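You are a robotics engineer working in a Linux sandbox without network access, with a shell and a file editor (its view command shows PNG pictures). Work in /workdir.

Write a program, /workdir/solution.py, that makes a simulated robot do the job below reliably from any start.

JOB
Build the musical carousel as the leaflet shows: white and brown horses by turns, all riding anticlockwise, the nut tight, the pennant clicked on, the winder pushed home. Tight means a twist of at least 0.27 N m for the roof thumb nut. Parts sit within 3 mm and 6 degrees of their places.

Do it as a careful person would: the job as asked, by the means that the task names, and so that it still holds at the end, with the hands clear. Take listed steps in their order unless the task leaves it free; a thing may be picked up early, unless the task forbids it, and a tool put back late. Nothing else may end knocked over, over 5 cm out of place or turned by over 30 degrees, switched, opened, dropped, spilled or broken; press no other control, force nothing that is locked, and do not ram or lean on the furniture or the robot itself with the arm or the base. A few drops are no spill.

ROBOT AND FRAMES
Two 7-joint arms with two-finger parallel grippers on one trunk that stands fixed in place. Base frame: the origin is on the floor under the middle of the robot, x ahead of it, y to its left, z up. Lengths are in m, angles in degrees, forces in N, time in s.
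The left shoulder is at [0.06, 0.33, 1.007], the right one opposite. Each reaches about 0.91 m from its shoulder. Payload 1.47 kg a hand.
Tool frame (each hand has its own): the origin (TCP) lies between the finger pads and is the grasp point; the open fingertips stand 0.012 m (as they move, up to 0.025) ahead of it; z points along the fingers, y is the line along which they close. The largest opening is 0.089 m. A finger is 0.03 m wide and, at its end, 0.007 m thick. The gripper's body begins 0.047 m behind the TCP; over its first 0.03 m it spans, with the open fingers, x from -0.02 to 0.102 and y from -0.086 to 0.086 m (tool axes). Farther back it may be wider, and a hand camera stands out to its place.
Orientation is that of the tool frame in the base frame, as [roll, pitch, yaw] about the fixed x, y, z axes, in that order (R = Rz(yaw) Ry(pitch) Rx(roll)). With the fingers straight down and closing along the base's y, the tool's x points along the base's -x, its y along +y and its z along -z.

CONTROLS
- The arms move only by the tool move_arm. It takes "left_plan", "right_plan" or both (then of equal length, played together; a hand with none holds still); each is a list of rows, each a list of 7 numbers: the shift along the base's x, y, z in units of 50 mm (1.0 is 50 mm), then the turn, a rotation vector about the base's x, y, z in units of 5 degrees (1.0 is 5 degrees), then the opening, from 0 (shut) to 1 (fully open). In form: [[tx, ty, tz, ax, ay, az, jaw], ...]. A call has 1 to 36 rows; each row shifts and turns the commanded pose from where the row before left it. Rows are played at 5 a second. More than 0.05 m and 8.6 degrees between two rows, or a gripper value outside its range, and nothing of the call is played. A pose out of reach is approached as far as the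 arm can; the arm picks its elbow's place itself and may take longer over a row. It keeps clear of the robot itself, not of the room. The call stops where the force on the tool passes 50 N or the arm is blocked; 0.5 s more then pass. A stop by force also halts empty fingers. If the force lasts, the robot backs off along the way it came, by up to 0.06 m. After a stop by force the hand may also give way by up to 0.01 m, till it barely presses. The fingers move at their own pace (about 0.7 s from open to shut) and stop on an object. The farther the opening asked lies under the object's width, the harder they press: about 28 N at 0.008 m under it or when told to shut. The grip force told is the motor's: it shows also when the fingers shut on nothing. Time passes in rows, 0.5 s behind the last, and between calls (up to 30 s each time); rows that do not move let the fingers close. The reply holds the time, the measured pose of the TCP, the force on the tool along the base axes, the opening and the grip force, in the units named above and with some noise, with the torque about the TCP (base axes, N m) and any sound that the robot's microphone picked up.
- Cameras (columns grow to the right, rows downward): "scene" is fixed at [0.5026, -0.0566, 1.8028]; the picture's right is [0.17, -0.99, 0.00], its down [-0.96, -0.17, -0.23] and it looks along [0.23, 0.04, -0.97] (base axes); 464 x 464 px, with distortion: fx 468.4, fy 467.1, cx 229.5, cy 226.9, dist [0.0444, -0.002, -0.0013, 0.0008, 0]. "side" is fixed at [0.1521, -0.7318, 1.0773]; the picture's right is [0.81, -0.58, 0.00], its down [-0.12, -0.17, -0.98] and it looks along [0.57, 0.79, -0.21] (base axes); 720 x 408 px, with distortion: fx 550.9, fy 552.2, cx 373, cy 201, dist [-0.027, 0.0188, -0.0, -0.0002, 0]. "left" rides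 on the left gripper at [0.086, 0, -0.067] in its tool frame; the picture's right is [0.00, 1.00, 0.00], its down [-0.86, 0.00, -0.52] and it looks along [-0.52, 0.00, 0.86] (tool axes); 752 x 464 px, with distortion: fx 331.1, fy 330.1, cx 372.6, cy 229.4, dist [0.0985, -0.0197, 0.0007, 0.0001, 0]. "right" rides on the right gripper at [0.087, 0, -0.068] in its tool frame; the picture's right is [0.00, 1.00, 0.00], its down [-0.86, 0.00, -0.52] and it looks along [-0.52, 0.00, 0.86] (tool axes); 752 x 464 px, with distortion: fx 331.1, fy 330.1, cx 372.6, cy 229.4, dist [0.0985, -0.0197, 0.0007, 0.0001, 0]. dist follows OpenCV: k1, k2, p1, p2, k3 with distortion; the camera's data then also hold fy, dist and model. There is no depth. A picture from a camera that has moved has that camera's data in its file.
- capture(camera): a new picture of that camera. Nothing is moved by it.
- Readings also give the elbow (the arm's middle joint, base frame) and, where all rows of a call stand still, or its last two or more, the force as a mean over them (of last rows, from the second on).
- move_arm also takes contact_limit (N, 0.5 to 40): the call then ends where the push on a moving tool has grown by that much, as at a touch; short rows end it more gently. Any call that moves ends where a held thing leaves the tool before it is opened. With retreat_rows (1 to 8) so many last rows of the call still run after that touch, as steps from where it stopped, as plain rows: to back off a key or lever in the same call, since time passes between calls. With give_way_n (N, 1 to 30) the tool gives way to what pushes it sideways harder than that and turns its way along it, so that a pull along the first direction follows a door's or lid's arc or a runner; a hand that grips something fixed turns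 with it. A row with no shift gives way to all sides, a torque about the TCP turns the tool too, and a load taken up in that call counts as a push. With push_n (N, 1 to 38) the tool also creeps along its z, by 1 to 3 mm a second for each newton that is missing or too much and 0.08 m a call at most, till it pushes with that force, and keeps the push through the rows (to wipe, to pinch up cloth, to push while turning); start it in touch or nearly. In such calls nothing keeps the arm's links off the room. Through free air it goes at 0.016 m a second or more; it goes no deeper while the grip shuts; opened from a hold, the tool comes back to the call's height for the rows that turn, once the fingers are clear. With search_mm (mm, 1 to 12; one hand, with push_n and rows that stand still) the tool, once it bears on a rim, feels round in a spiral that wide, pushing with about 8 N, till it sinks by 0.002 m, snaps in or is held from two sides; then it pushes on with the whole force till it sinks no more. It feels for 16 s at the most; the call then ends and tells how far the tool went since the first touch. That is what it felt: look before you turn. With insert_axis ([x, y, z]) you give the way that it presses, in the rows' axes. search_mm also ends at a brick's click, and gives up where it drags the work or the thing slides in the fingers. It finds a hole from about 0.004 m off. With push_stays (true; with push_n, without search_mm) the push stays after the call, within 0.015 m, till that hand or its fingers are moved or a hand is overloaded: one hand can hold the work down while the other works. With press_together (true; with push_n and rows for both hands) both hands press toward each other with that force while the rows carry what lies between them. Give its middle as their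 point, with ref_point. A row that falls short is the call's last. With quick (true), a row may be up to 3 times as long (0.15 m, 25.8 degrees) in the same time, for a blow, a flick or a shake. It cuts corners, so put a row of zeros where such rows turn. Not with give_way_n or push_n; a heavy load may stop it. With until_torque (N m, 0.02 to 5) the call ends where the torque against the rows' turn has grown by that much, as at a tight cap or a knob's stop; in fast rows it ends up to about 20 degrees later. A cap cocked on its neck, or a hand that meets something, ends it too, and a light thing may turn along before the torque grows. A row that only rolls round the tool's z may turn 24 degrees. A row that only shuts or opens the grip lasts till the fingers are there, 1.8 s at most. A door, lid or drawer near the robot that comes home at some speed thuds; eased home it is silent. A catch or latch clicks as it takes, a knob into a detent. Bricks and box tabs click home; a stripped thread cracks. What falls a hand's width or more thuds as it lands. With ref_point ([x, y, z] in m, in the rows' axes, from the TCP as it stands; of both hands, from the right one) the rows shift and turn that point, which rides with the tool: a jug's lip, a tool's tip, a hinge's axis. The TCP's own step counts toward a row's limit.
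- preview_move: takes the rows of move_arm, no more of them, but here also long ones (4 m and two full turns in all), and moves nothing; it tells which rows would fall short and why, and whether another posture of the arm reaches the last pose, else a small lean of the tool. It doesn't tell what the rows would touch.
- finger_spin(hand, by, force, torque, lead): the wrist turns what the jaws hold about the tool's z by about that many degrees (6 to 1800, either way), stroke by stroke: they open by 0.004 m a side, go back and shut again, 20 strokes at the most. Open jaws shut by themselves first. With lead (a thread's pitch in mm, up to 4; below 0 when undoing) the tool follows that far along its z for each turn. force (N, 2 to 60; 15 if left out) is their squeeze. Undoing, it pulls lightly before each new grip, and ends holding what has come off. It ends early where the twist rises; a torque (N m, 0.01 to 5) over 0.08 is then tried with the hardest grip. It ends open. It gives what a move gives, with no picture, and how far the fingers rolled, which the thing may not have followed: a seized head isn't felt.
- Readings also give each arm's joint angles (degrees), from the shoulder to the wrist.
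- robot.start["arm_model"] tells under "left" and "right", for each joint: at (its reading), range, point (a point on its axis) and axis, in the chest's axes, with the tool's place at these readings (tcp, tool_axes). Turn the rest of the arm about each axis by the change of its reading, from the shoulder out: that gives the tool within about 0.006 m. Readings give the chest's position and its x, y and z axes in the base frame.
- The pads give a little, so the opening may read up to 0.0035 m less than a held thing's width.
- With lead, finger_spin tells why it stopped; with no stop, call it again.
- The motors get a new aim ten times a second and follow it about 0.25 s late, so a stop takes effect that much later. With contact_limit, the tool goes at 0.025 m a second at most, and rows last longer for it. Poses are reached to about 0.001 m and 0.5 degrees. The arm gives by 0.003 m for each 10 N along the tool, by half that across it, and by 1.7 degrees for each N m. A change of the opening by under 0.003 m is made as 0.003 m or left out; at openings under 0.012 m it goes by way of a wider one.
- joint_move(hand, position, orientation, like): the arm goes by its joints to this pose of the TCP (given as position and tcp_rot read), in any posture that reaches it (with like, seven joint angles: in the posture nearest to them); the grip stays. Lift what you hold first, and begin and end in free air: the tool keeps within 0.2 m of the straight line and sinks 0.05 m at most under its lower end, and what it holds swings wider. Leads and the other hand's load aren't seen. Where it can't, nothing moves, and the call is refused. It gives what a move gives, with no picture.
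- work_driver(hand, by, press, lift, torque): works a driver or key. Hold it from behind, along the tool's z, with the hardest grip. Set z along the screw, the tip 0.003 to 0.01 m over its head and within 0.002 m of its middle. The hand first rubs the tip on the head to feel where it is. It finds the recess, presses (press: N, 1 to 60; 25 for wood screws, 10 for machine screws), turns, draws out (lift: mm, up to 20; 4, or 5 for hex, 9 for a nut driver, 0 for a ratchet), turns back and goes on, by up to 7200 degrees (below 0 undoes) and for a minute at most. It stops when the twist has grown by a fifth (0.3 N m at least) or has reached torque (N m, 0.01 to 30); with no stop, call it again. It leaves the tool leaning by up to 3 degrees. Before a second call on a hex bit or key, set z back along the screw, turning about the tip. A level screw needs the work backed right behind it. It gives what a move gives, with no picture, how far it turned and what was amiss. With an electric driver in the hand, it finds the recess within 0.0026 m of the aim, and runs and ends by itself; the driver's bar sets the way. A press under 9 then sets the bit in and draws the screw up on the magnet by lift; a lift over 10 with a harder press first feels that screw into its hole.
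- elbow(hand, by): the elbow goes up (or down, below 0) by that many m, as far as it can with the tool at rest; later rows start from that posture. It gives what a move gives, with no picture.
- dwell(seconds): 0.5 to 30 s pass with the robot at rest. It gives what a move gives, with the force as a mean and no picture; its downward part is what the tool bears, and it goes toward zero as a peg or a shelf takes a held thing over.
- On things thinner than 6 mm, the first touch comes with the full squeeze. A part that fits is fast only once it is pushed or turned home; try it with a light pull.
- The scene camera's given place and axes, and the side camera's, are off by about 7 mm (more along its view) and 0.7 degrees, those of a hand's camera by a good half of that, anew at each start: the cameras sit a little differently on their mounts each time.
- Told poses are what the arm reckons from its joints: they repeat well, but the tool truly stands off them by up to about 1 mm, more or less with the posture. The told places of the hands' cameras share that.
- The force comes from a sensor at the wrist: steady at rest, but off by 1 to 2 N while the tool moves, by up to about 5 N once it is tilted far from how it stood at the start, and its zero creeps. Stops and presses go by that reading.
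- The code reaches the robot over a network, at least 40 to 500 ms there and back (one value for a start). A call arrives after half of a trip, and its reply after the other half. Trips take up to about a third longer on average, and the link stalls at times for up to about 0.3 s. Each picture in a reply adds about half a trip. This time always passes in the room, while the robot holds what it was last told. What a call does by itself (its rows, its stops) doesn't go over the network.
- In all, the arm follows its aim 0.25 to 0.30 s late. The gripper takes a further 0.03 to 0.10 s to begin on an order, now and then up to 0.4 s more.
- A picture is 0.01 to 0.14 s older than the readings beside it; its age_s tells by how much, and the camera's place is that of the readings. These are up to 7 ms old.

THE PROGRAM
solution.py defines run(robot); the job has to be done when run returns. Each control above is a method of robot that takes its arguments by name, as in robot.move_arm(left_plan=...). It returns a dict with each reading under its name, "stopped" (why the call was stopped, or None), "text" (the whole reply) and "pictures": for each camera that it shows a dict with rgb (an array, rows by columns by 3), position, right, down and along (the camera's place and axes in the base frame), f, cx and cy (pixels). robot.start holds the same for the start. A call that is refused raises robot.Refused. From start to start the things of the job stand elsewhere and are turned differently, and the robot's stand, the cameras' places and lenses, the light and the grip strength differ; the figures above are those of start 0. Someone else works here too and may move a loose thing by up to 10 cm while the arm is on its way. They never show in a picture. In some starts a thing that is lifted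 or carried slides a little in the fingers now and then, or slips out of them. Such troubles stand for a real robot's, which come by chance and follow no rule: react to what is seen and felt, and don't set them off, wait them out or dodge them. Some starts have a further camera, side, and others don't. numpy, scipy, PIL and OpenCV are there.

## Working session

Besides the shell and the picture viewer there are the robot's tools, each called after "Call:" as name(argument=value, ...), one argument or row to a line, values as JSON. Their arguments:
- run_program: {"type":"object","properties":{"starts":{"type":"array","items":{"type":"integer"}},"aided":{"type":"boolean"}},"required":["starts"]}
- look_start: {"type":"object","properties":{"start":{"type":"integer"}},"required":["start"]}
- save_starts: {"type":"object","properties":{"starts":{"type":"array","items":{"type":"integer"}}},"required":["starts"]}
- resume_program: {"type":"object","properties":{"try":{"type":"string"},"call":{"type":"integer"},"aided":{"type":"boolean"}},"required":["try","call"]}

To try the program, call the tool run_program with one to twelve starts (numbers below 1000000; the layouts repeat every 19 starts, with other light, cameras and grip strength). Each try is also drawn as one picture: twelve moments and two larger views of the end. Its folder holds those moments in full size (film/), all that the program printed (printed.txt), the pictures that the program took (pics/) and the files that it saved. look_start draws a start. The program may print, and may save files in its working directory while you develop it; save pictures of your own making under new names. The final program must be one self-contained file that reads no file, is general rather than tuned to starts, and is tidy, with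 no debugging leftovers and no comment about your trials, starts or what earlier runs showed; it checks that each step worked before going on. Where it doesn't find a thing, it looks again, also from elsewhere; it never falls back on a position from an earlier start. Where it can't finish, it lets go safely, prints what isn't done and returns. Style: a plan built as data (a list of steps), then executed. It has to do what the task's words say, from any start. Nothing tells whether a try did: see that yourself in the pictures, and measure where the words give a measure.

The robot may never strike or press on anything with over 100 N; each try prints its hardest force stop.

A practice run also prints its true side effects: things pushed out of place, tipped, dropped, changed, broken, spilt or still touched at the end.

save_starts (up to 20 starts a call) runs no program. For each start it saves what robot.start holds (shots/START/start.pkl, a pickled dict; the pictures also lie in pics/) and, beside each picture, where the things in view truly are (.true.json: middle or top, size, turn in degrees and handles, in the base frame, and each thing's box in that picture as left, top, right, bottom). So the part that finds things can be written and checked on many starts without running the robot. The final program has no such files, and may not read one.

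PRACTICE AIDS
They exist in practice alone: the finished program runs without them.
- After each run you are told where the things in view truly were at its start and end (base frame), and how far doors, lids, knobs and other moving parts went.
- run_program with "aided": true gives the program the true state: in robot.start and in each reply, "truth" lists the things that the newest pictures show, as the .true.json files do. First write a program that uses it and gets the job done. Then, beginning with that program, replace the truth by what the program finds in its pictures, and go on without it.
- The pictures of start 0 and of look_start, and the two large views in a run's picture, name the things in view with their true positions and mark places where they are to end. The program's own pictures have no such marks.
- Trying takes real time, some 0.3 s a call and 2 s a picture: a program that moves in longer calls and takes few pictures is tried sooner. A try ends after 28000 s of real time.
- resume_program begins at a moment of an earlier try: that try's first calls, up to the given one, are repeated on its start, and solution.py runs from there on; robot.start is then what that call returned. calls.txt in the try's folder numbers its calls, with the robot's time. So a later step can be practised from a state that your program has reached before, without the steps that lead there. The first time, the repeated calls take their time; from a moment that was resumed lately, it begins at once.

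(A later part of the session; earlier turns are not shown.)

```bash
cd /workdir && cat src/g_steps.py src/y_plan.py src/z_run.py
```

```text
# ---------------------------------------------------------------- the steps

PITCH, THREAD = 1 * MM, 6.6 * MM
SNUG, TIGHT, AMPLE = 0.12, 0.27, 0.36
PLATFORM_SEAT = shift(z=55 * MM) @ turn(z=-90)
LEAN_FORWARD = shift(z=6 * MM) @ turn(y=2.5) @ shift(z=-6 * MM)


@dataclass
class Step:
    """An action on a part, whose seat is entered for `depth` mm against `way`; both are in the base's frame.

    Once it sits, the hand turns with it about the base's axis by `wheel` degrees.
    """
    action: Callable
    part: str
    base: str
    seat: np.ndarray
    depth: float
    grips: list
    way: tuple = (0, 0, 1)
    wheel: int = 0

    def __str__(self):
        return f"{self.action.__name__.replace('_', ' ')} the {self.part}"

    def seats(self, part, base):
        """The seat with its cost, turned in ways that make no difference to the part; best as it came."""
        lying = yaw_of(part.pose) - yaw_of(base.pose @ self.seat if part.parent else base.pose)
        nearest = lying - wrap(lying, part.period) if part.period else lying
        return [(4 * abs(count), self.seat @ turn(z=nearest + count * (part.period or 30)))
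                for count in ((0, -1, 1) if part.period < 360 else (0,))]

    def before(self, seat, gap=6):
        """The part's pose `gap` mm short of where it begins to go in."""
        return shift(*np.array(self.way) * (self.depth + gap) * MM) @ seat


class Detour(Step):
    """Sets a part down on the board so that it can be taken better; its `seat` is a list of costs and poses."""

    def seats(self, part, base):
        return [(cost, inv(base.pose) @ pose) for cost, pose in self.seat]


def detours(bench, step):
    """The step that stands an awkwardly lying part up as it came, and the one that first lays it in the open."""
    part, yaws = bench.named(step.part), range(-150, 181, 30)
    others = [thing for thing in bench.things[1:] if thing is not part]
    tree = KDTree(np.concatenate([apply(thing.pose, thing.surface)[:, :2] for thing in others]))
    places, home = bench.felt_grid(-0.03, 0.01).reshape(-1, 3), bench.board.pose if part.home is None else part.home
    room, spots = tree.query(places[:, :2])[0] - np.abs(places[:, 0] - 0.64) / 4, []
    for _ in range(8):
        spots.append(shift(*(places[room.argmax()] - home[:3, 3])[:2]) @ home)
        room[norm(places - spots[-1][:3, 3]) < 0.06] = -1

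    def clear(seats):
        return [(cost, seat) for cost, seat in seats if tree.query(apply(seat, part.surface)[:, :2])[0].min() > 8 * MM]

    def useful(spot):
        lying, part.pose = part.pose, spot
        try:
            return choose_grip(bench, step, bench.hands)
        except NoGrip:
            return None
        finally:
            part.pose = lying

    tilt, axis, choices = tilt_of(part.pose), unit(np.cross(part.pose[2, :3], UP)), grips_as_it_lies(part)
    if part.stand:
        feet = np.array([thing.pose[:3, 3] for thing in others if isinstance(thing, Part) and not thing.fallen])
        seats = [(abs(yaw) / 45, stand.pose @ shift(z=part.raised) @ turn(z=yaw))
                 for stand in bench.stands if stand.solids is part.stand and norm(feet - stand.pose[:3, 3]).min() > 0.01
                 for yaw in (yaws if part.stand is HOLDER else [0])]
    else:
        leans = [lean for lean in (0, 8, 16, 24) if lean <= tilt / 2] + [90] * int(tilt > 140)
        seats = clear((min(lean, 50) / 10 + abs(yaw) / 45 * (part.period == 360) + 3 * norm((spot - home)[:3, 3]),
                       spot @ turn(z=yaw) @ part.resting(turn(*lean * axis)))
                      for spot in filter(useful, (home, *spots)) for yaw in yaws for lean in leans)
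    yield Detour(Task.set_down, part.name, "board", seats, 13 * (part.stand is HOLDER), choices)
    seats = clear((2 + rank / 4, spot @ turn(z=yaw) @ part.resting(turn(*90 * (tilt > 30) * axis)))
                  for rank, spot in enumerate(spots[:5]) if norm(spot[:3, 3] - part.middle) > 0.04 for yaw in yaws)
    yield Detour(Task.set_down, part.name, "board", seats, 0, choices)


class Task:
    """One go at a step, which may use the share `leeway` of the job's tolerances."""

    def __init__(self, bench, step, leeway=1.0):
        self.bench, self.step, self.leeway = bench, step, leeway
        self.part, self.base, self.drum = map(bench.named, (step.part, step.base, "drum"))
        self.seat, self.hand, self.watcher, self.grip, self.came_from = step.seat, None, None, None, None

    @property
    def goal(self):
        return self.base.pose @ self.seat

    @property
    def way(self):
        return self.base.pose[:3, :3] @ self.step.way

    @property
    def to_go(self):
        return (self.part.pose[:3, 3] - self.goal[:3, 3]) @ self.way

    @property
    def entered(self):
        beside = norm((self.part.pose - self.goal)[:3, 3] - self.to_go * self.way)
        return beside < 5 * MM and self.to_go < (self.step.depth - 4) * MM

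    def advance(self, distance, **options):
        return self.hand.move(shift(*-self.way * distance) @ self.hand.pose, **options)

    def before(self, gap=6):
        """The tool's pose that has the part `gap` mm short of where it begins to go in."""
        return self.hand.bringing(self.base.pose @ self.step.before(self.seat, gap))

    def attempt(self):
        for part in (self.drum, self.part):
            if part.pose is None:
                raise Trouble(f"the {part.name} is not to be found")
        try:
            self.step.action(self)
        except Trouble:
            checkpoint("trouble")
            with suppress(Trouble):
                self.give_up()
            raise

    # ------------------------------------------------------------ taking and leaving

    def unroll(self):
        """Takes a winder in its bush as lying level, since the fingers will lay it so."""
        if self.step.seat is IN_BUSH and self.part.parent:
            self.part.local = shift(self.to_go) @ IN_BUSH

    def choose(self, *hands):
        self.unroll()
        self.hand, self.grip, self.seat = choose_grip(self.bench, self.step, hands)
        self.watcher = self.bench.other(self.hand)
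        log("STEP", self.step, self.hand.side, "heading %.0f tilt %.0f" % (heading_of(self.grip.tool), 180 - tilt_of(self.grip.tool)), fmt(self.grip.tool))

    def reach(self):
        """Looks at the part from near, and brings the open fingers round it."""
        bench, hand, part, grip = self.bench, self.hand, self.part, self.grip
        hand.opening = max(grip.wide, 0.05)
        bench.travel(hand, part.pose @ grip.tool @ BACK_OFF)
        was = part.pose
        view = bench.look(hand, part, self.drum)
        log("TAKE", part.name, fmt(inv(was) @ part.pose), "err", fmt(inv(hand.told) @ hand.pose), scores(bench, [view])); near(part)
        bench.expect_all_in_place([view])
        self.unroll()
        hand.opening = grip.wide
        hand.move(part.pose @ grip.tool @ shift(z=-0.035), pace=0.01)
        if not hand.feel(part.pose @ grip.tool):
            raise Trouble(f"the fingers met something beside the {part.name}")
        hand.settle(part.pose @ grip.tool)

    def squeeze(self):
        self.hand.jaws(0)
        if not -4 * MM < self.hand.width - self.grip.width < 2.5 * MM:
            raise Trouble(f"the fingers didn't get hold of the {self.part.name}")

    def grasp(self):
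        if not self.watcher.held:
            self.bench.park(self.watcher)
        self.reach()
        self.squeeze()
        self.hand.held, self.hand.gripped = self.part, self.hand.width

    def carry(self):
        """Takes the part and brings it before its seat, where the other hand looks on."""
        self.grasp()
        hand, part = self.hand, self.part
        off = inv(hand.pose) @ part.pose @ self.grip.tool
        self.came_from, part.parent = part.pose, hand
        part.local = shift(off[0, 3], 0, off[2, 3]) @ turn(y=rotvec(off)[1]) @ inv(self.grip.tool)
        if not self.entered:
            hand.move(shift(z=0.025) @ hand.pose, pace=0.008)
            self.bench.travel(hand, self.before())
        self.bench.watch(self.watcher, part.pose[:3, 3], heading_of(hand.pose))
        checkpoint("lined " + part.name)

    def fetch(self):
        """Chooses a grip and carries the part; one that lies awkwardly is first set down better."""
        for _ in range(4):
            with suppress(NoGrip):
                self.choose(*self.bench.hands)
                return self.carry()
            if self.part.parent:
                self.judge(0)
            for step in detours(self.bench, self.step):
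                with suppress(NoGrip):
                    detour = Task(self.bench, step)
                    detour.choose(*self.bench.hands)
                    detour.attempt()
                    break
            else:
                break
        raise NoGrip(f"no hand can take the {self.part.name} as it lies")

    def let_go(self):
        self.hand.held = None
        self.hand.jaws(self.grip.loose)
        self.hand.move(self.hand.pose @ BACK_OFF, pace=0.015, pause=2)

    def leave(self, angle_limit=6):
        """Lets go and checks in the pictures that the part sits in its place."""
        self.part.attach(self.base)
        self.let_go()
        if not self.seen_seated():
            raise Trouble(f"the {self.part.name} isn't to be seen in its place")
        self.judge(self.leeway, angle_limit)

    def seen_seated(self, presumed=False):
        """Finds the part in its seat with both hands' cameras; if it isn't there, it counts as loose."""
        bench, part, believed = self.bench, self.part, self.part.pose
        part.parent, part.local = self.base, self.step.seat
        views = [bench.look(each, self.drum, self.base) for each in bench.hands]
        refit(views, part, bench.things)
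        for _ in range(2):
            fit(views, [part], [Free(part, 2, (2, 2, 4 * bool(part.period)))], bench.things, (6, 3, 2))
        log("LEFT", part.name, fmt(inv(self.step.seat) @ part.local), scores(bench, views)); near(part, self.base)
        if has_gone(views, part, bench.things) if presumed else agreement(views, part, bench.things) < SEEN:
            part.parent, part.local = None, believed
        return bool(part.parent)

    def take_stock(self):
        """After a mishap: frees the hands, looks for the part in its seat and then over all the board."""
        self.bench.stand_back()
        if self.drum.pose is not None:
            for hand in self.bench.hands:
                self.bench.watch(hand, apply(self.goal, self.part.surface.mean(axis=0)))
            self.seen_seated(presumed=self.part.parent is self.base)
            self.bench.stand_back()
        self.bench.review()

    def judge(self, leeway, angle_limit=6):
        off = inv(self.step.seat) @ self.part.local
        distance, angle = norm(off[:3, 3]) / MM, norm(rotvec(off))
        if max(distance / 3, angle / angle_limit) > leeway:
            raise Shortfall(f"the {self.part.name} sits {distance:.1f} mm and {angle:.1f} degrees off",
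                            bearable=distance < 3 and angle < angle_limit)

    def give_up(self):
        """Sets a part that is still held down where it came from, unless it is in its seat already."""
        hand, part = self.hand, self.part
        if hand and part.parent is hand:
            try:
                if not self.entered and self.withdraw(0.012):
                    self.bench.travel(hand, hand.bringing(shift(z=0.02) @ self.came_from))
                    hand.feel(hand.bringing(self.came_from))
            finally:
                part.attach(None)

    # ------------------------------------------------------------ finding the way in

    def sight(self):
        """Finds the held part and its base in the pictures of both hands."""
        bench, part, base = self.bench, self.part, self.base
        was, base_was = part.local, base.pose
        views = [bench.look(each, self.drum) for each in (self.hand, self.watcher)]
        refit(views, part, bench.things)
        fit(views, [base], [base.free(0.3)], bench.things, (10, 6, 3))
        fit(views, [part, base], [part.free(0.5), base.free(0.3), Free(views[1], 0.3, 0)], bench.things, (3, 2))
        log("SIGHT", fmt(inv(was) @ part.local), "base", fmt(inv(base_was) @ base.pose), [round(float(agreement([v], p, bench.things)), 2) for p in (part, base) for v in views]); near(part)

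    def line_up(self):
        """Brings the part right before the mouth of its seat, or square with it if it is in already."""
        hand = self.hand
        self.sight()
        if hand.clearance(hand.bringing(self.goal), hand.width, self.bench.obstacles(hand, [self.watcher])) < 0.5 * MM:
            raise Trouble(f"the {self.part.name} has shifted too far in the fingers")
        gap = self.to_go / MM - self.step.depth if self.entered else 2.5
        hand.settle(self.before(gap), self.part.local[:3, 3])

    def enter(self):
        """Sets the part into the mouth of its seat; where it lands on the rim, aims anew and feels round."""
        for tries in range(1, 13):
            self.line_up()
            if not self.entered:
                self.advance(self.to_go - (self.step.depth - 4.7) * MM, pace=0.0015, contact_limit=1.5, pause=1)
            log("PECK", fmt(inv(self.goal) @ self.part.pose))
            for _ in range(3):
                if not self.entered:
                    self.advance(1.3 * MM, pace=0.0007)
                    log("COAX", fmt(inv(self.goal) @ self.part.pose), self.hand.read("force"))
            if tries % 4 == 0 and not self.entered:
                self.hand.play([STILL] * 2, push_n=2, search_mm=3, insert_axis=(-self.way).tolist())
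                log("SEARCH", fmt(inv(self.goal) @ self.part.pose))
            if self.entered:
                return
            self.withdraw((self.step.depth + 6) * MM - self.to_go)
        raise Trouble(f"the {self.part.name} doesn't find its way in")

    def withdraw(self, distance):
        """Draws the part back from its seat; tells whether it came freely."""
        goal = shift(*self.way * distance) @ self.hand.pose
        self.advance(-2 * MM, pause=1)
        return self.hand.feel(goal)

    def lower(self):
        """Slides the part on till it touches its seat."""
        for _ in range(8):
            if self.to_go > 0.015:
                self.advance(min(self.to_go - 0.008, 0.06), pace=0.005, contact_limit=2.5, pause=2)
        for gap in (0, 1.5, 1.5, 2.5, 3.5, 3.5):
            if self.to_go < gap * MM:
                return
            self.advance(min(self.to_go, 0.015) + 3 * MM, pace=0.002, contact_limit=2.5, pause=2)
            log("AT", fmt(inv(self.goal) @ self.part.pose))
        raise Trouble(f"the {self.part.name} sticks short of its seat")

    def twist(self, angle, axis, spin=8.0, pause=3, **options):
        """Turns the hand clockwise about the upright through a point."""
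        count = int(np.ceil(abs(angle) / spin))
        return self.hand.play([[0, 0, 0, 0, 0, -angle / count / 5]] * count + [STILL] * pause,
                              ref_point=(axis - self.hand.pose[:3, 3]).tolist(), **options)

    # ------------------------------------------------------------ the actions

    def set_in(self):
        self.fetch()
        self.enter()
        self.lower()
        self.leave()

    def set_down(self):
        """Stands a part in a holder or sets it on the felt, and finds how it has settled there."""
        bench, part = self.bench, self.part
        self.carry()
        if self.step.depth:
            self.enter()
        else:
            self.line_up()
        self.lower()
        part.attach(None)
        part.fallen = tilt_of(part.pose) > 45
        if 5 < tilt_of(self.goal) < 45:
            part.pose = shift(*part.pose[:2, 3], bench.board.pose[2, 3]) @ turn(z=yaw_of(part.pose))
        self.let_go()
        views = [bench.look(each) for each in bench.hands]
        if refit(views, part, bench.things) < SEEN:
            raise Trouble(f"the {part.name} didn't stay as it was set down")
        log("DOWN", part.name, fmt(part.pose), scores(bench, views)); near(part)

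    def push_home(self):
        """Slides the winder in by small steps, till the light drum gives way with it."""
        self.fetch()
        for _ in range(4):
            self.line_up()
            while self.to_go > -0.7 * MM:
                before, stride = self.to_go, np.clip(self.to_go + MM, 2 * MM, 3.5 * MM)
                self.advance(stride, pace=0.0009, pause=1)
                self.bench.look(self.watcher, self.drum)
                log("AT", fmt(inv(self.goal) @ self.part.pose), fmt(self.drum.pose))
                if before - self.to_go < stride / 4:
                    break
            if self.to_go < 1.5 * MM:
                return self.leave(angle_limit=30)
            self.advance(self.to_go - (self.step.depth + 6) * MM, pace=0.005, pause=2)
        raise Trouble("the winder doesn't find its way in")

    def mount(self):
        """Sets a horse in and by it turns the platform square with the drum.

        It is left leaning forward in its socket, since one that leans sideways swings round in time.
        """
        self.fetch()
        self.enter()
        self.lower()
        hand, platform = self.hand, self.base
        while platform.wheeled < self.step.wheel:
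            self.twist(-30, platform.pose[:3, 3], spin=1.2, pause=0)
            platform.local, platform.wheeled = platform.local @ turn(z=30), platform.wheeled + 30
        self.sight()
        log("ASKEW", fmt(platform.local), fmt(inv(self.goal) @ self.part.pose))
        platform.local = shift(*platform.local[:2, 3]) @ PLATFORM_SEAT @ turn(z=platform.wheeled)
        hand.settle(hand.bringing(self.goal @ LEAN_FORWARD), self.part.local[:3, 3])
        self.leave()

    def screw_on(self):
        """Starts the nut on its thread and runs it down, stroke by stroke, till it is snug."""
        self.fetch()
        hand, nut, seated = self.hand, self.part, self.goal[2, 3]
        pressing = dict(push_n=5, insert_axis=[0, 0, -1], until_torque=SNUG)
        self.enter()
        place = shift(z=min(self.to_go, THREAD)) @ self.goal
        axis, stroke = place[:3, 3], easy_stroke(hand, place, self.grip, 96)
        log("STROKE", axis * 1000, [round(heading_of(place @ p)) for p in stroke]); checkpoint("on thread")
        stops = bool(self.twist(-self.step.wheel, axis, spin=2.5, **pressing))
        hand.held, nut.parent, nut.local = None, self.drum, shift(z=axis[2] - seated) @ self.seat
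        for _ in range(40):
            hand.jaws(self.grip.loose)
            hand.move(shift(z=3 * MM) @ hand.pose, pause=1)
            if stops > 2 * (axis[2] > seated + 2.5 * MM):
                log("SNUG", axis * 1000, fmt(self.drum.pose))
                return self.leave()
            hand.circle(axis, place @ stroke[-1])
            self.squeeze()
            start, spin = hand.pose, 8 if axis[2] > seated + 1.5 * MM else 3
            if self.twist(6 * len(stroke) - 6, axis, spin, **pressing):
                stops += 1
                continue
            # The hand gives way to the nut, so the stroke's fixed point is the spindle's true place.
            motion, stops = hand.pose @ inv(start), 0
            axis[:2] += 0.7 * np.linalg.solve(np.eye(2) - motion[:2, :2], (apply(motion, axis) - axis)[:2])
            axis[2] = max(axis[2] + PITCH * yaw_of(motion) / 360, seated)
        raise Trouble("the nut doesn't come snug")

    def wring(self, axis):
        """Twists the nut by small steps, till the fingers have slipped by one of its flats; gives the torque."""
        hand, idle, twists = self.hand, [], [0]
        for _ in range(4):
            hand.play([STILL])
            idle.append(hand.torque_about(axis))
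        hand.jaws(0)
        while 3 * len(twists) <= -self.step.wheel and np.mean(twists[-2:]) < AMPLE:
            self.twist(3, axis, pause=0)
            twists.append(hand.torque_about(axis) - np.mean(idle))
        log("TWISTS", np.array(twists), hand.read("grip_force"))
        self.twist(-2, axis, pause=0)
        hand.jaws(self.grip.wide)
        return np.convolve(twists, (0.5, 0.5)).max()

    def tighten(self):
        """Twists the nut tight, while the other hand holds the drum by its winder."""
        steady, nut, peak = Task(self.bench, HOLD_WINDER), self.part, 0
        steady.choose(*self.bench.hands)
        steady.grasp()
        self.choose(steady.watcher)
        self.reach()
        for enough in (AMPLE, AMPLE - 0.03, TIGHT):
            peak = max(peak, self.wring(nut.pose[:3, 3]))
            self.bench.look(self.hand, self.drum); truth("nut", "l drum", "l roof")
            self.hand.circle(nut.pose[:3, 3], nut.pose @ self.grip.tool)
            if peak >= enough:
                break
        steady.let_go()
        self.leave()
        if peak < TIGHT:
            raise Shortfall(f"the fingers slip on the nut at {peak:.2f} N m")

    def click_on(self):
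        """Presses on the pennant's shoulder, harder each time, till it is heard to snap on."""
        self.choose(*self.bench.hands)
        self.bench.park(self.watcher)
        self.reach()
        hand = self.hand
        hand.jaws(self.grip.width)
        self.advance(6 * MM, pace=0.0015, contact_limit=2, pause=1)
        for force in (15, 27, 38, 38):
            hand.play([STILL] * 10, push_n=force, insert_axis=[0, 0, -1])
            clicked = any("snap" in each.heard for each in self.bench.hands)
            log("PRESS", force, clicked)
            if clicked:
                break
        hand.move(shift(z=0.004 + force * 0.7 * MM) @ hand.pose, pace=0.01, pause=1)
        hand.move(self.part.pose @ self.grip.tool, pace=0.005, contact_limit=2)
        self.leave()
        if not clicked:
            raise Shortfall("the pennant doesn't click")

    def level(self):
        """Nudges the winder's wings with both fingers' slanting ends, which lays it level."""
        self.choose(*self.bench.hands)
        self.bench.park(self.watcher)
        self.reach()
        self.bench.watch(self.watcher, self.part.pose[:3, 3], heading_of(self.hand.pose))
        start = self.hand.pose
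        self.advance(16 * MM, pace=0.001, contact_limit=2.5, pause=1)
        log("LEVEL", (self.hand.pose - start)[:3, 3] * 1000, self.hand.read("force"))
        self.hand.move(shift(z=8 * MM) @ self.hand.pose, pace=0.002)
        self.leave()

# ---------------------------------------------------------------- the plan

def on_spindle(height, seat=None):
    return shift(z=height * MM) if seat is None else seat, SPINDLE_TOP / MM - height


def in_socket(angle):
    """A horse's seat: seen from above, it heads anticlockwise round the platform."""
    return turn(z=angle) @ shift(SOCKET_RADIUS, 0, 4 * MM) @ turn(z=90), 12.3


def by_hub(height, tilts, inset=0):
    return grips(23.5, (0, 0, height), range(0, 360, 30), tilts, inset)


BY_KNOB = [grip for height, tilt, inset in ((73, 20, 8), (72, 30, 4), (70, 40, 0), (71, 50, 0), (76, 20, 8), (76, 35, 2))
           for grip in grips(11.8, (0, 0, height), ALL_ROUND, (tilt, -tilt), inset, cost=height // 76, spare=5)]
BY_WINGS = [grip for x, z, tilt in ((26, -10, 16), (24, -11, 25), (23.7, -11, 26), (23.5, -11, 27), (21.5, -11, 35))
            for grip in grips(28, (x, 0, z), [180], [tilt])]
HOLD_WINDER = Step(Task.grasp, "winder", "drum", IN_BUSH, 0, BY_WINGS, way=(1, 0, 0))
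PLAN = [
    Step(Task.set_in, "movement", "drum", shift(29.3 * MM, 0, 12 * MM), 7,
         grips(39.5, (3, 0, 11), (0, 180), (20, 25, 30, 35), play=(14, 5))),
    Step(Task.push_home, "winder", "drum", IN_BUSH, 18, BY_WINGS, way=(1, 0, 0)),
    Step(Task.set_in, "cover", "drum", *on_spindle(40), by_hub(5.7, [40])),
    Step(Task.set_in, "platform", "drum", *on_spindle(55, PLATFORM_SEAT), by_hub(6.5, [40])),
    Step(Task.mount, "first brown horse", "platform", *in_socket(90), BY_KNOB),
    Step(Task.mount, "second brown horse", "platform", *in_socket(270), BY_KNOB, wheel=90),
    Step(Task.mount, "first white horse", "platform", *in_socket(180), BY_KNOB),
    Step(Task.mount, "second white horse", "platform", *in_socket(0), BY_KNOB),
    Step(Task.set_in, "column", "drum", *on_spindle(73),
         grips(25.5, (0, 0, 68), range(0, 360, 30), (30, 35, 40), inset=1)),
    Step(Task.set_in, "roof", "drum", *on_spindle(159), by_hub(27, (30, 40), inset=1)),
    Step(Task.screw_on, "nut", "drum", shift(z=200 * MM), 12.7, by_hub(2, [-25], inset=6), wheel=-45),
    Step(Task.tighten, "nut", "drum", shift(z=200 * MM), 0, grips(23.5, (0, 0, -2), range(0, 360, 5), [-60], inset=-10),
         wheel=-36),
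    Step(Task.set_in, "pennant", "drum", shift(z=217.3 * MM), 6.7, grips(12.8, (0, 0, 1.5), ALL_ROUND, (25, 35, 42), inset=2)),
    Step(Task.click_on, "pennant", "drum", shift(z=216 * MM), 0,
         grips(5, (0, 0, 16.5), (0, 180), (25, 30, 35, 40), play=(12, 12))),
    Step(Task.push_home, "winder", "drum", IN_BUSH, 18, BY_WINGS, way=(1, 0, 0)),
    Step(Task.level, "winder", "drum", IN_BUSH, 0, grips(14, (38, 0, -4), [180], [35], play=(0, 0)), way=(1, 0, 0)),
]
LEEWAYS = (0.7, 0.75, 0.8, 0.85, 0.9, 1)


def carry_out(bench, step):
    """Does a step; after a mishap it takes stock and begins the step anew."""
    for leeway in LEEWAYS:
        try:
            return Task(bench, step, leeway).attempt()
        except Trouble as trouble:
            if isinstance(trouble, Shortfall) and trouble.bearable and leeway == 1:
                return None
            print(f"Once more, since {trouble}.")
            if not isinstance(trouble, Shortfall):
                with suppress(Trouble):
                    Task(bench, step).take_stock()
    return Task(bench, step).attempt()


def run(robot):
    bench, to_do = Bench(robot), list(PLAN)
    try:
        bench.survey(); bench.left = len(to_do); checkpoint("surveyed")
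        for step in PLAN:
            try:
                carry_out(bench, step)
                to_do = [other for other in to_do if other is not step]; bench.left -= 1; checkpoint("done")
            except Shortfall as shortfall:
                print(f"Going on, though {shortfall}.")
    except (Trouble, robot.Refused) as trouble:
        print(f"Stopped, since {trouble}.")
    print(f"Not done: {', '.join(map(str, to_do))}." if to_do else "The carousel is built.")
    bench.stand_back()
```

```bash
cd /workdir && cat src/e_bench.py src/f_grip.py
```

```text
# ---------------------------------------------------------------- the workbench

# What each hand looks at first: how far out and back on the board, heading, tilt and distance.
SURVEY = [(0.2, -0.04, 90, -10, 0.26), (0.2, -0.02, 20, 5, 0.28), (0.13, -0.02, -90, 0, 0.3),
          (0.05, -0.03, -55, 25, 0.3), (0.19, -0.05, -165, -22, 0.31)]


class Bench:
    """The two hands, and the board with the parts as far as they have been found."""

    def __init__(self, robot):
        self.robot, self.hands = robot, [Hand(robot, side) for side in ("left", "right")]
        self.overhead, self.parts = Camera(), kit()
        self.board, self.leaflet, self.stands = Body("board", BOARD), Body("leaflet", LEAFLET, spacing=0.03), []

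    @property
    def things(self):
        return [body for body in (self.board, *self.stands, *self.parts.values()) if body.pose is not None]

    @property
    def lost(self):
        return [part for part in self.parts.values() if part.local is None]

    def named(self, name):
        return self.parts.get(name, self.board)

    def other(self, hand):
        return self.hands[hand is self.hands[0]]

    # ------------------------------------------------------------ getting about

    def obstacles(self, hand, without=()):
        """Points on all that the hand has to keep clear of."""
        bodies = [body for body in (*self.things[1:], self.leaflet) if body not in (hand.held, *without)]
        if self.other(hand) not in without:
            bodies += [self.other(hand).gripper, self.other(hand).forearm]
        return np.concatenate([apply(body.pose, body.surface) for body in bodies])

    def travel(self, hand, goal, *keep_off):
        poses = hand.route(goal, np.concatenate([self.obstacles(hand), *keep_off]))
        if poses is None:
            raise Trouble(f"the {hand.side} hand has no free way")
        if hand.move(*poses, pause=1):
            raise Trouble(f"the {hand.side} hand was stopped on its way")
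        if norm((goal - hand.pose)[:3, 3]) > 8 * MM or norm(rotvec(goal @ inv(hand.pose))) > 4:
            raise Trouble(f"the {hand.side} hand fell short of its aim")

    def park(self, hand):
        if norm(hand.pose[:3, 3] - hand.rest[:3, 3]) > 0.02:
            self.travel(hand, hand.rest)

    def stand_back(self):
        """Opens the hands a little, draws them back from whatever they are at, and parks them."""
        for hand in self.hands:
            hand.held = None
            hand.jaws(min(hand.width + 8 * MM, WIDEST))
            if hand.clearance(hand.pose, hand.opening, self.obstacles(hand)) < 0.01:
                hand.move(hand.pose @ BACK_OFF, pace=0.005, contact_limit=8)
        for hand in self.hands * 2:
            with suppress(Trouble):
                self.park(hand)

    def watch(self, hand, point, across=None):
        """Brings a free hand to where its camera sees the point, best at right angles to a heading."""
        points, hiding = self.obstacles(hand), self.things + [self.other(hand).gripper]
        hand.opening, choices = WIDEST, []
        for heading, tilt, distance in product(range(0, 360, 15), (15, 30, 45), (0.2, 0.24, 0.28)):
            pose = looking_at(point, heading, tilt, distance)
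            askew = 0 if across is None else np.cos(np.radians(heading - across)) ** 2
            swing = abs(hand.chain.wound(pose) - hand.chain.wound(hand.pose)) / 360
            choices.append((2 * askew + 5 * distance + abs(tilt - 30) / 100 + swing / 2, pose))
        for _, pose in sorted(choices, key=lambda choice: choice[0]):
            eye = (pose @ HAND_CAMERA)[:3, 3]
            if underside(pose, hand.opening) < FELT_HEIGHT + 0.03 or hand.clearance(pose, hand.opening, points) < 0.03:
                continue
            if cast(hiding, eye, unit(point - eye)[None])[0][0] > norm(point - eye) - 0.03:
                joints = hand.chain.posture(pose)
                if joints is None or hand.clearance(pose, hand.opening, points, joints) < 0.02:
                    continue
                poses = hand.route(pose, points)
                if poses and not hand.move(*poses, pause=1):
                    return True
        return False

    # ------------------------------------------------------------ finding things

    def look(self, hand, *watched):
        """Takes a picture; learns from it where the hand truly is, and how the parts have shifted."""
        view = hand.look()
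        view.fingers += [self.other(hand).gripper, self.other(hand).forearm]
        held = [each.held for each in self.hands if each.held]
        still = [thing for thing in self.things if thing not in held]
        frees = [thing.free(0.7 if thing in watched else 0.05) for thing in still if isinstance(thing, Part)]
        fit([view], still, [Free(view, 1, 0.1), *frees], held, (8, 5, 3, 2), density=6)
        hand.error = view.pose @ inv(view.told @ hand.camera.mount)
        view.fingers[0].pose = hand.pose
        self.follow_winder(view)
        return view

    def follow_winder(self, view):
        """Finds the winder again if it has slid out a little or the round drum has turned with it."""
        drum, winder, bush = self.parts["drum"], self.parts["winder"], Body("bush", [BUSH], np.eye(4))
        bush.parent = drum

        def rating():
            marks = np.concatenate([edge_marks([view], body, self.things) for body in (winder, bush)])
            return (marks.sum() + 20 * FAINT) / (len(marks) + 20), len(marks), drum.pose, winder.local

        if winder.parent is not drum or drum.pose is None:
            return
        found = [rating()]
        believed, count, pose, _ = found[0]
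        if believed < FAINT and count > 30:
            for yaw, out, roll in product(np.arange(-30, 20, 2.5), (1, 4.5, 8), (-10, 10)):
                drum.pose, winder.local = pose @ turn(z=yaw), shift(out * MM) @ IN_BUSH @ turn(roll, 3)
                frees = [Free(drum, 0.3, (0, 0, 1)), Free(winder, (2, 0.3, 0.7), (6, 3, 1))]
                fit([view], [winder, bush], frees, self.things, (5, 3))
                found.append(rating())
        best = max(found, key=lambda each: each[0])
        _, _, drum.pose, winder.local = best if best[0] > max(SEEN, believed + 0.15) else found[0]
        if len(found) > 1: log("FOLLOW", "%.2f > %.2f" % (believed, best[0]), fmt(inv(pose) @ drum.pose), fmt(winder.local))

    def expect_all_in_place(self, views):
        for part in self.parts.values():
            if not part.parent and part.pose is not None and has_gone(views, part, self.things):
                raise Trouble(f"the {part.name} isn't where it was")

    def look_down(self):
        return View(self.robot.capture(camera="scene")["pictures"]["scene"], self.overhead)

    def overviews(self):
        """Pictures of the whole table: from above, then from each hand held high."""
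        yield self.look_down()
        for hand in self.hands:
            hand.swing(looking_at((0.75, 0.05 * hand.outward, FELT_HEIGHT), 180, -20, 0.52))
            view = hand.look()
            hand.swing(hand.rest)
            yield view

    def find_board(self):
        for view in self.overviews():
            for self.board.pose in list(felt_patches(view)):
                learn_felt([view], [self.board])
                fit([view], [self.board], [Free(self.board, 10, (0, 0, 3))])
                self.leaflet.pose = self.board.pose
                if agreement([view], self.board, []) > 0.5 and self.locate(self.parts["drum"], [view]):
                    return view
        raise Trouble("the board with the drum is not to be seen")

    def felt_grid(self, beyond, spacing=2.5 * MM):
        """Places on the felt and so far beyond it, as far as the table goes in front."""
        side, back = FELT_SIZE / 2
        x, y = np.meshgrid(np.arange(-side - beyond, side + beyond, spacing),
                           np.arange(-back - min(beyond, 0.03), back + beyond, spacing))
        return apply(self.board.pose, np.stack([x, y, 0 * x], axis=-1)) * [1, 1, 0] + FELT_HEIGHT * UP

    def ground(self, places):
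        """The places, moved up or down onto whatever lies there."""
        eye = apply(self.board.pose, 10 * UP)
        rays = unit(places.reshape(-1, 3) - eye)
        depth = np.minimum(cast(self.things, eye, rays)[0], (TABLE_HEIGHT - eye[2]) / rays[:, 2])
        return (eye + depth[:, None] * rays).reshape(places.shape)

    def standing(self, part, views, others):
        """Poses in which the part may stand upright: their agreement, the doubt about them, and the pose."""
        search, part.fallen = Search(views, others[1:] + [self.leaflet]), False
        yaws = yaw_of(self.board.pose) + np.arange(0, max(part.period, 1), 15.0)
        guesses = list(search.guesses(part, shift(z=part.raised), self.felt_grid(0.03), yaws))
        for support, part.pose in guesses:
            if support > max(0.2, *[0.75 * guess[0] for guess in guesses]):
                showing = best_views(views, part.middle)
                if np.ptp(part.surface[:, 0]) > 0.1:
                    fit(showing, [part], [part.free(10)], others, (16, 11), density=6)
                fit(showing, [part], [part.free(5)], others, (8, 5, 3), density=6)
                for part.pose in search.likely_turns(part):
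                    fit(showing, [part], [part.free(5)], others, (5, 3, 2), density=6)
                    yield agreement(showing, part, others), 0, part.pose

    def lying(self, part, views, others):
        """The same for poses in which it may lie after a fall; those that sink into the ground are doubtful."""
        places, part.fallen = self.ground(self.felt_grid(0.08)), True
        x, y = np.meshgrid(*[np.arange(-0.05, 0.05, 2.5 * MM)] * 2)
        for spot in Search(views, others[1:] + [self.leaflet]).spots(part, places):
            showing = best_views(views, spot)
            search, around = Search(showing, others[1:] + [self.leaflet]), spot + np.stack([x, y, 0 * x], axis=-1)
            drops = {0, round(spot[2] - FELT_HEIGHT, 2)}
            guesses = [guess for drop in drops for lie in part.lies()
                       for guess in search.guesses(part, lie, around - drop * UP, np.arange(0, 360.0, 15), count=1)]
            for support, part.pose in sorted(guesses, key=lambda guess: -guess[0])[:20]:
                if support > 0.2:
                    fit(showing, [part], [part.free(8)], others, (8, 6, 4), density=6)
                    fit(showing, [part], [part.free(4)], others, (4, 3, 2))
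                    sunk = min(spot[2], FELT_HEIGHT) - part.lowest
                    yield agreement(showing, part, others), 0.05 + 30 * max(0, sunk - 2 * MM), part.pose

    def locate(self, part, views, fallen=False, least=SEEN):
        """Searches the pictures for a loose part, which may have fallen; tells whether it was found."""
        found = []
        for search in [self.standing] + [self.lying] * (fallen and part.tips > 0):
            part.pose = None
            found += [each for each in search(part, views, self.things) if each[0] > least]
        log("LOCATE", part.name, *["%.2f/%d" % (s - d, tilt_of(p)) for s, d, p in sorted(found, key=lambda f: f[1] - f[0])[:7]])
        _, doubt, part.pose = max(found, key=lambda each: each[0] - each[1], default=(0, 1, None))
        part.fallen = doubt > 0
        if part.home is None and not part.fallen:
            part.home = shift(*part.pose[:2, 3], self.board.pose[2, 3]) @ turn(z=yaw_of(part.pose))
            self.stands += [Body("stand", part.stand, part.home)] * bool(part.stand)
        return part.pose is not None

    def tour(self, look, veer=0):
        """Pictures of the board from both hands, which stay well above whatever may stand on it."""
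        drum = self.parts["drum"]
        spindle = apply(drum.home if drum.pose is None else drum.pose,
                        Lathe([(45, 100, ANY), (45, 215, ANY), (0, 215)]).surface(0.01))
        unknown = np.r_[self.felt_grid(0, 0.016).reshape(-1, 3) + 0.1 * UP, spindle]
        views = []
        for hand in self.hands:
            hand.opening = WIDEST
            for out, back, heading, tilt, distance in SURVEY:
                point = apply(self.board.pose, (-hand.outward * out, back, 0))
                point[2] = FELT_HEIGHT
                with suppress(Trouble):
                    self.travel(hand, looking_at(point, hand.outward * (heading + veer), tilt, distance), unknown)
                    views.append(look(hand))
            self.travel(hand, hand.rest, unknown)
        return views

    def calibrate(self, views, reaches):
        """Fits the cameras' mounts together with all that has been found."""
        found = [part for part in self.parts.values() if part.pose is not None]
        frees = [Free(hand.camera, 6, 0.6) for hand in self.hands] + [Free(self.overhead, 20, 1.5)]
        frees += [Free(self.board, (6, 6, 1), (0, 0, 1))] + [part.free(5) for part in found]
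        fit(views, [self.board, *found], frees, self.stands, reaches, density=7)
        learn_felt(views, self.things)

    def survey(self):
        for hand in self.hands:
            hand.swing(hand.rest)
        overview, views = self.find_board(), self.tour(Hand.look)
        learn_felt(views, self.things)
        drum = self.parts["drum"]
        rough = drum.pose[:3, 3]
        nearest_first = sorted(views, key=lambda view: -unit(rough - view.eye) @ view.pose[:3, 2])
        if not any(self.locate(drum, [view]) for view in nearest_first):
            raise Trouble("the hands' cameras don't show the drum")
        correction = shift(*(drum.pose[:3, 3] - rough)[:2], FELT_HEIGHT - self.board.pose[2, 3])
        self.board.pose = self.leaflet.pose = correction @ self.board.pose
        if overview.camera is self.overhead:
            self.overhead.mount = inv(overview.told) @ correction @ overview.told
        self.calibrate(views + [overview], (16, 11, 7, 4))
        for part in self.parts.values():
            self.locate(part, views)
        self.calibrate(views + [overview], (4, 2))
        self.seek(views)

    def review(self):
        """Looks the board over again for loose parts that aren't where they were."""
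        views = self.tour(self.look)
        for part in self.parts.values():
            if not part.parent and part.pose is not None:
                if refit(best_views(views, part.middle, 3), part, self.things) < SEEN:
                    part.pose = None
        self.seek(views)

    def seek(self, views):
        """Searches for the lost parts in these pictures, and then in new ones from elsewhere."""
        for veer, least in ((0, SEEN), (35, FAINT), (-35, FAINT)):
            if veer and self.lost:
                views = views + self.tour(self.look, veer)
            for part in self.lost:
                if self.locate(part, views, fallen=True, least=least): log("FOUND", part.name, fmt(part.pose)); near(part)

# ---------------------------------------------------------------- choosing a grip

ALL_ROUND = range(0, 360, 10)
BACK_OFF = shift(z=-0.06)


@dataclass
class Grip:
    """The tool's pose in the part's frame, the part's width there, and the openings to take and leave it.

    A grip that holds less surely than the others has a `cost`; its fingers may come too deep by `spare`.
    """
    tool: np.ndarray
    width: float
    wide: float
    loose: float
    cost: float
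    spare: float = 0


def grips(width, corner, headings, tilts, inset=0, play=(16, 8), cost=0, spare=0):
    """Grips whose lowest finger corner lies `inset` short of the point `corner`; all in mm."""
    return [Grip(shift(*np.array(corner) * MM) @ turn(z=heading) @ shift(-np.sign(tilt) * inset * MM)
                 @ leaning(0, tilt) @ shift(-np.sign(tilt) * 15 * MM, 0, -fingertips(width * MM)),
                 width * MM, (width + play[0]) * MM, (width + play[1]) * MM, cost, spare * MM)
            for tilt in tilts for heading in headings]


def grips_as_it_lies(part):
    """Grips from above at the part's holds, with the fingers closing level; those by a pad's edge cost more."""
    found = []
    for rank, (width, frames) in enumerate(part.holds):
        slopes = np.abs((part.pose @ frames)[:, 2, 1])
        level = frames[slopes < min(slopes.min() + 0.04, 0.5)]
        for frame, tilt, aside, deep in product(level[::len(level) // 13 + 1], ALL_ROUND,
                                                (-12, -9, -5, 0, 5, 9, 12), (2, 3.5, 5.5, 9, 15)):
            tool = frame @ leaning(0, tilt) @ shift(aside * MM, 0, deep * MM - fingertips(width))
            if (part.pose @ tool)[2, 2] < -0.35:
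                cost = rank + 3 / deep + 3 / (15 - abs(aside))
                found.append(Grip(tool, width, width + 14 * MM, width + 12 * MM, cost))
    return found


def awkwardness(hand, stations, points, limit):
    """How near the arm comes to its limits and to the points, at these poses with these openings."""
    total = 0
    for pose, opening in stations:
        joints = hand.chain.posture(pose) if total < limit else None
        if joints is None:
            return np.inf
        total += strain(joints) ** 8 + 3 * MM / max(hand.clearance(pose, opening, points, joints), 1e-6)
    return total


def fits(grip, part):
    """Whether the fingers touch the part nowhere but where they grip it."""
    points = apply(inv(grip.tool), np.r_[part.surface, part.surface + grip.spare * UP])
    return all(solid.distance(points) > 0 for opening in (grip.width + 2.5 * MM, grip.loose, grip.wide)
               for solid in gripper_solids(round(opening / MM)))


def choose_grip(bench, step, hands):
    """The hand, grip and seat with which the part is best taken and set in."""
    part, base, felt = bench.named(step.part), bench.named(step.base), bench.board.pose[2, 3]
    ground, seats = min(felt, part.lowest), step.seats(part, base)
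    possible = [grip for grip in step.grips
                if underside(part.pose @ grip.tool, grip.width) > ground + 0.4 * MM and fits(grip, part)]
    wheeled = [turn(z=share * (step.wheel - base.wheeled)) for share in (0.5, 1) if step.wheel]
    best, choice = 15.0, None
    for hand in hands:
        other = bench.other(hand)
        points = bench.obstacles(hand, without=[part] + [other] * (not other.held))
        takes = [part.pose @ grip.tool for grip in possible]
        costs = np.add.outer([grip.cost + awkwardness(hand, [(take, grip.wide), (take @ BACK_OFF, grip.wide)], points, best)
                              for grip, take in zip(possible, takes)], [cost for cost, _ in seats])
        costs += 2 * max(0, -hand.outward * part.pose[1, 3])
        for which, where in zip(*np.unravel_index(np.argsort(costs, axis=None), costs.shape)):
            if costs[which, where] > best:
                break
            grip, seat = possible[which], seats[where][1]
            leave, *later = [base.pose @ onward @ seat @ grip.tool for onward in (np.eye(4), *wheeled)]
            if underside(leave, grip.width) < felt + 0.4 * MM:
                continue
            swing = abs(hand.chain.wound(takes[which]) - hand.chain.wound(leave))
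            cost = costs[which, where] + swing / 600 + 2 * (swing > 15) + 3 * (swing > 200)
            stations = [(pose @ back, grip.loose) for pose in (leave, *later) for back in (np.eye(4), BACK_OFF)]
            stations.append((base.pose @ step.before(seat) @ grip.tool, grip.width))
            cost += awkwardness(hand, stations, points, best - cost)
            if cost < best:
                best, choice = cost, (hand, grip, seat)
    if choice is None:
        raise NoGrip(f"no hand can take the {part.name} as it lies")
    return choice


def easy_stroke(hand, place, grip, angle):
    """The grip turned anticlockwise round a place, in steps of 6 degrees, over the arc that strains the arm least."""
    poses = sorted((turn(z=yaw) @ grip.tool for yaw in range(0, 360, 6)),
                   key=lambda pose: hand.chain.wound(place @ pose))
    postures = [hand.chain.posture(place @ pose) for pose in poses]
    strains = np.array([1.5 if joints is None else strain(joints) for joints in postures])
    count = angle // 6 + 1
    first = np.convolve(strains ** 8, np.ones(count), "valid").argmin()
    if strains.min() > 1:
        raise Trouble(f"the {hand.side} hand doesn't reach the nut")
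    return [poses[index] for index in range(first, first + count) if strains[index] < 1]
```

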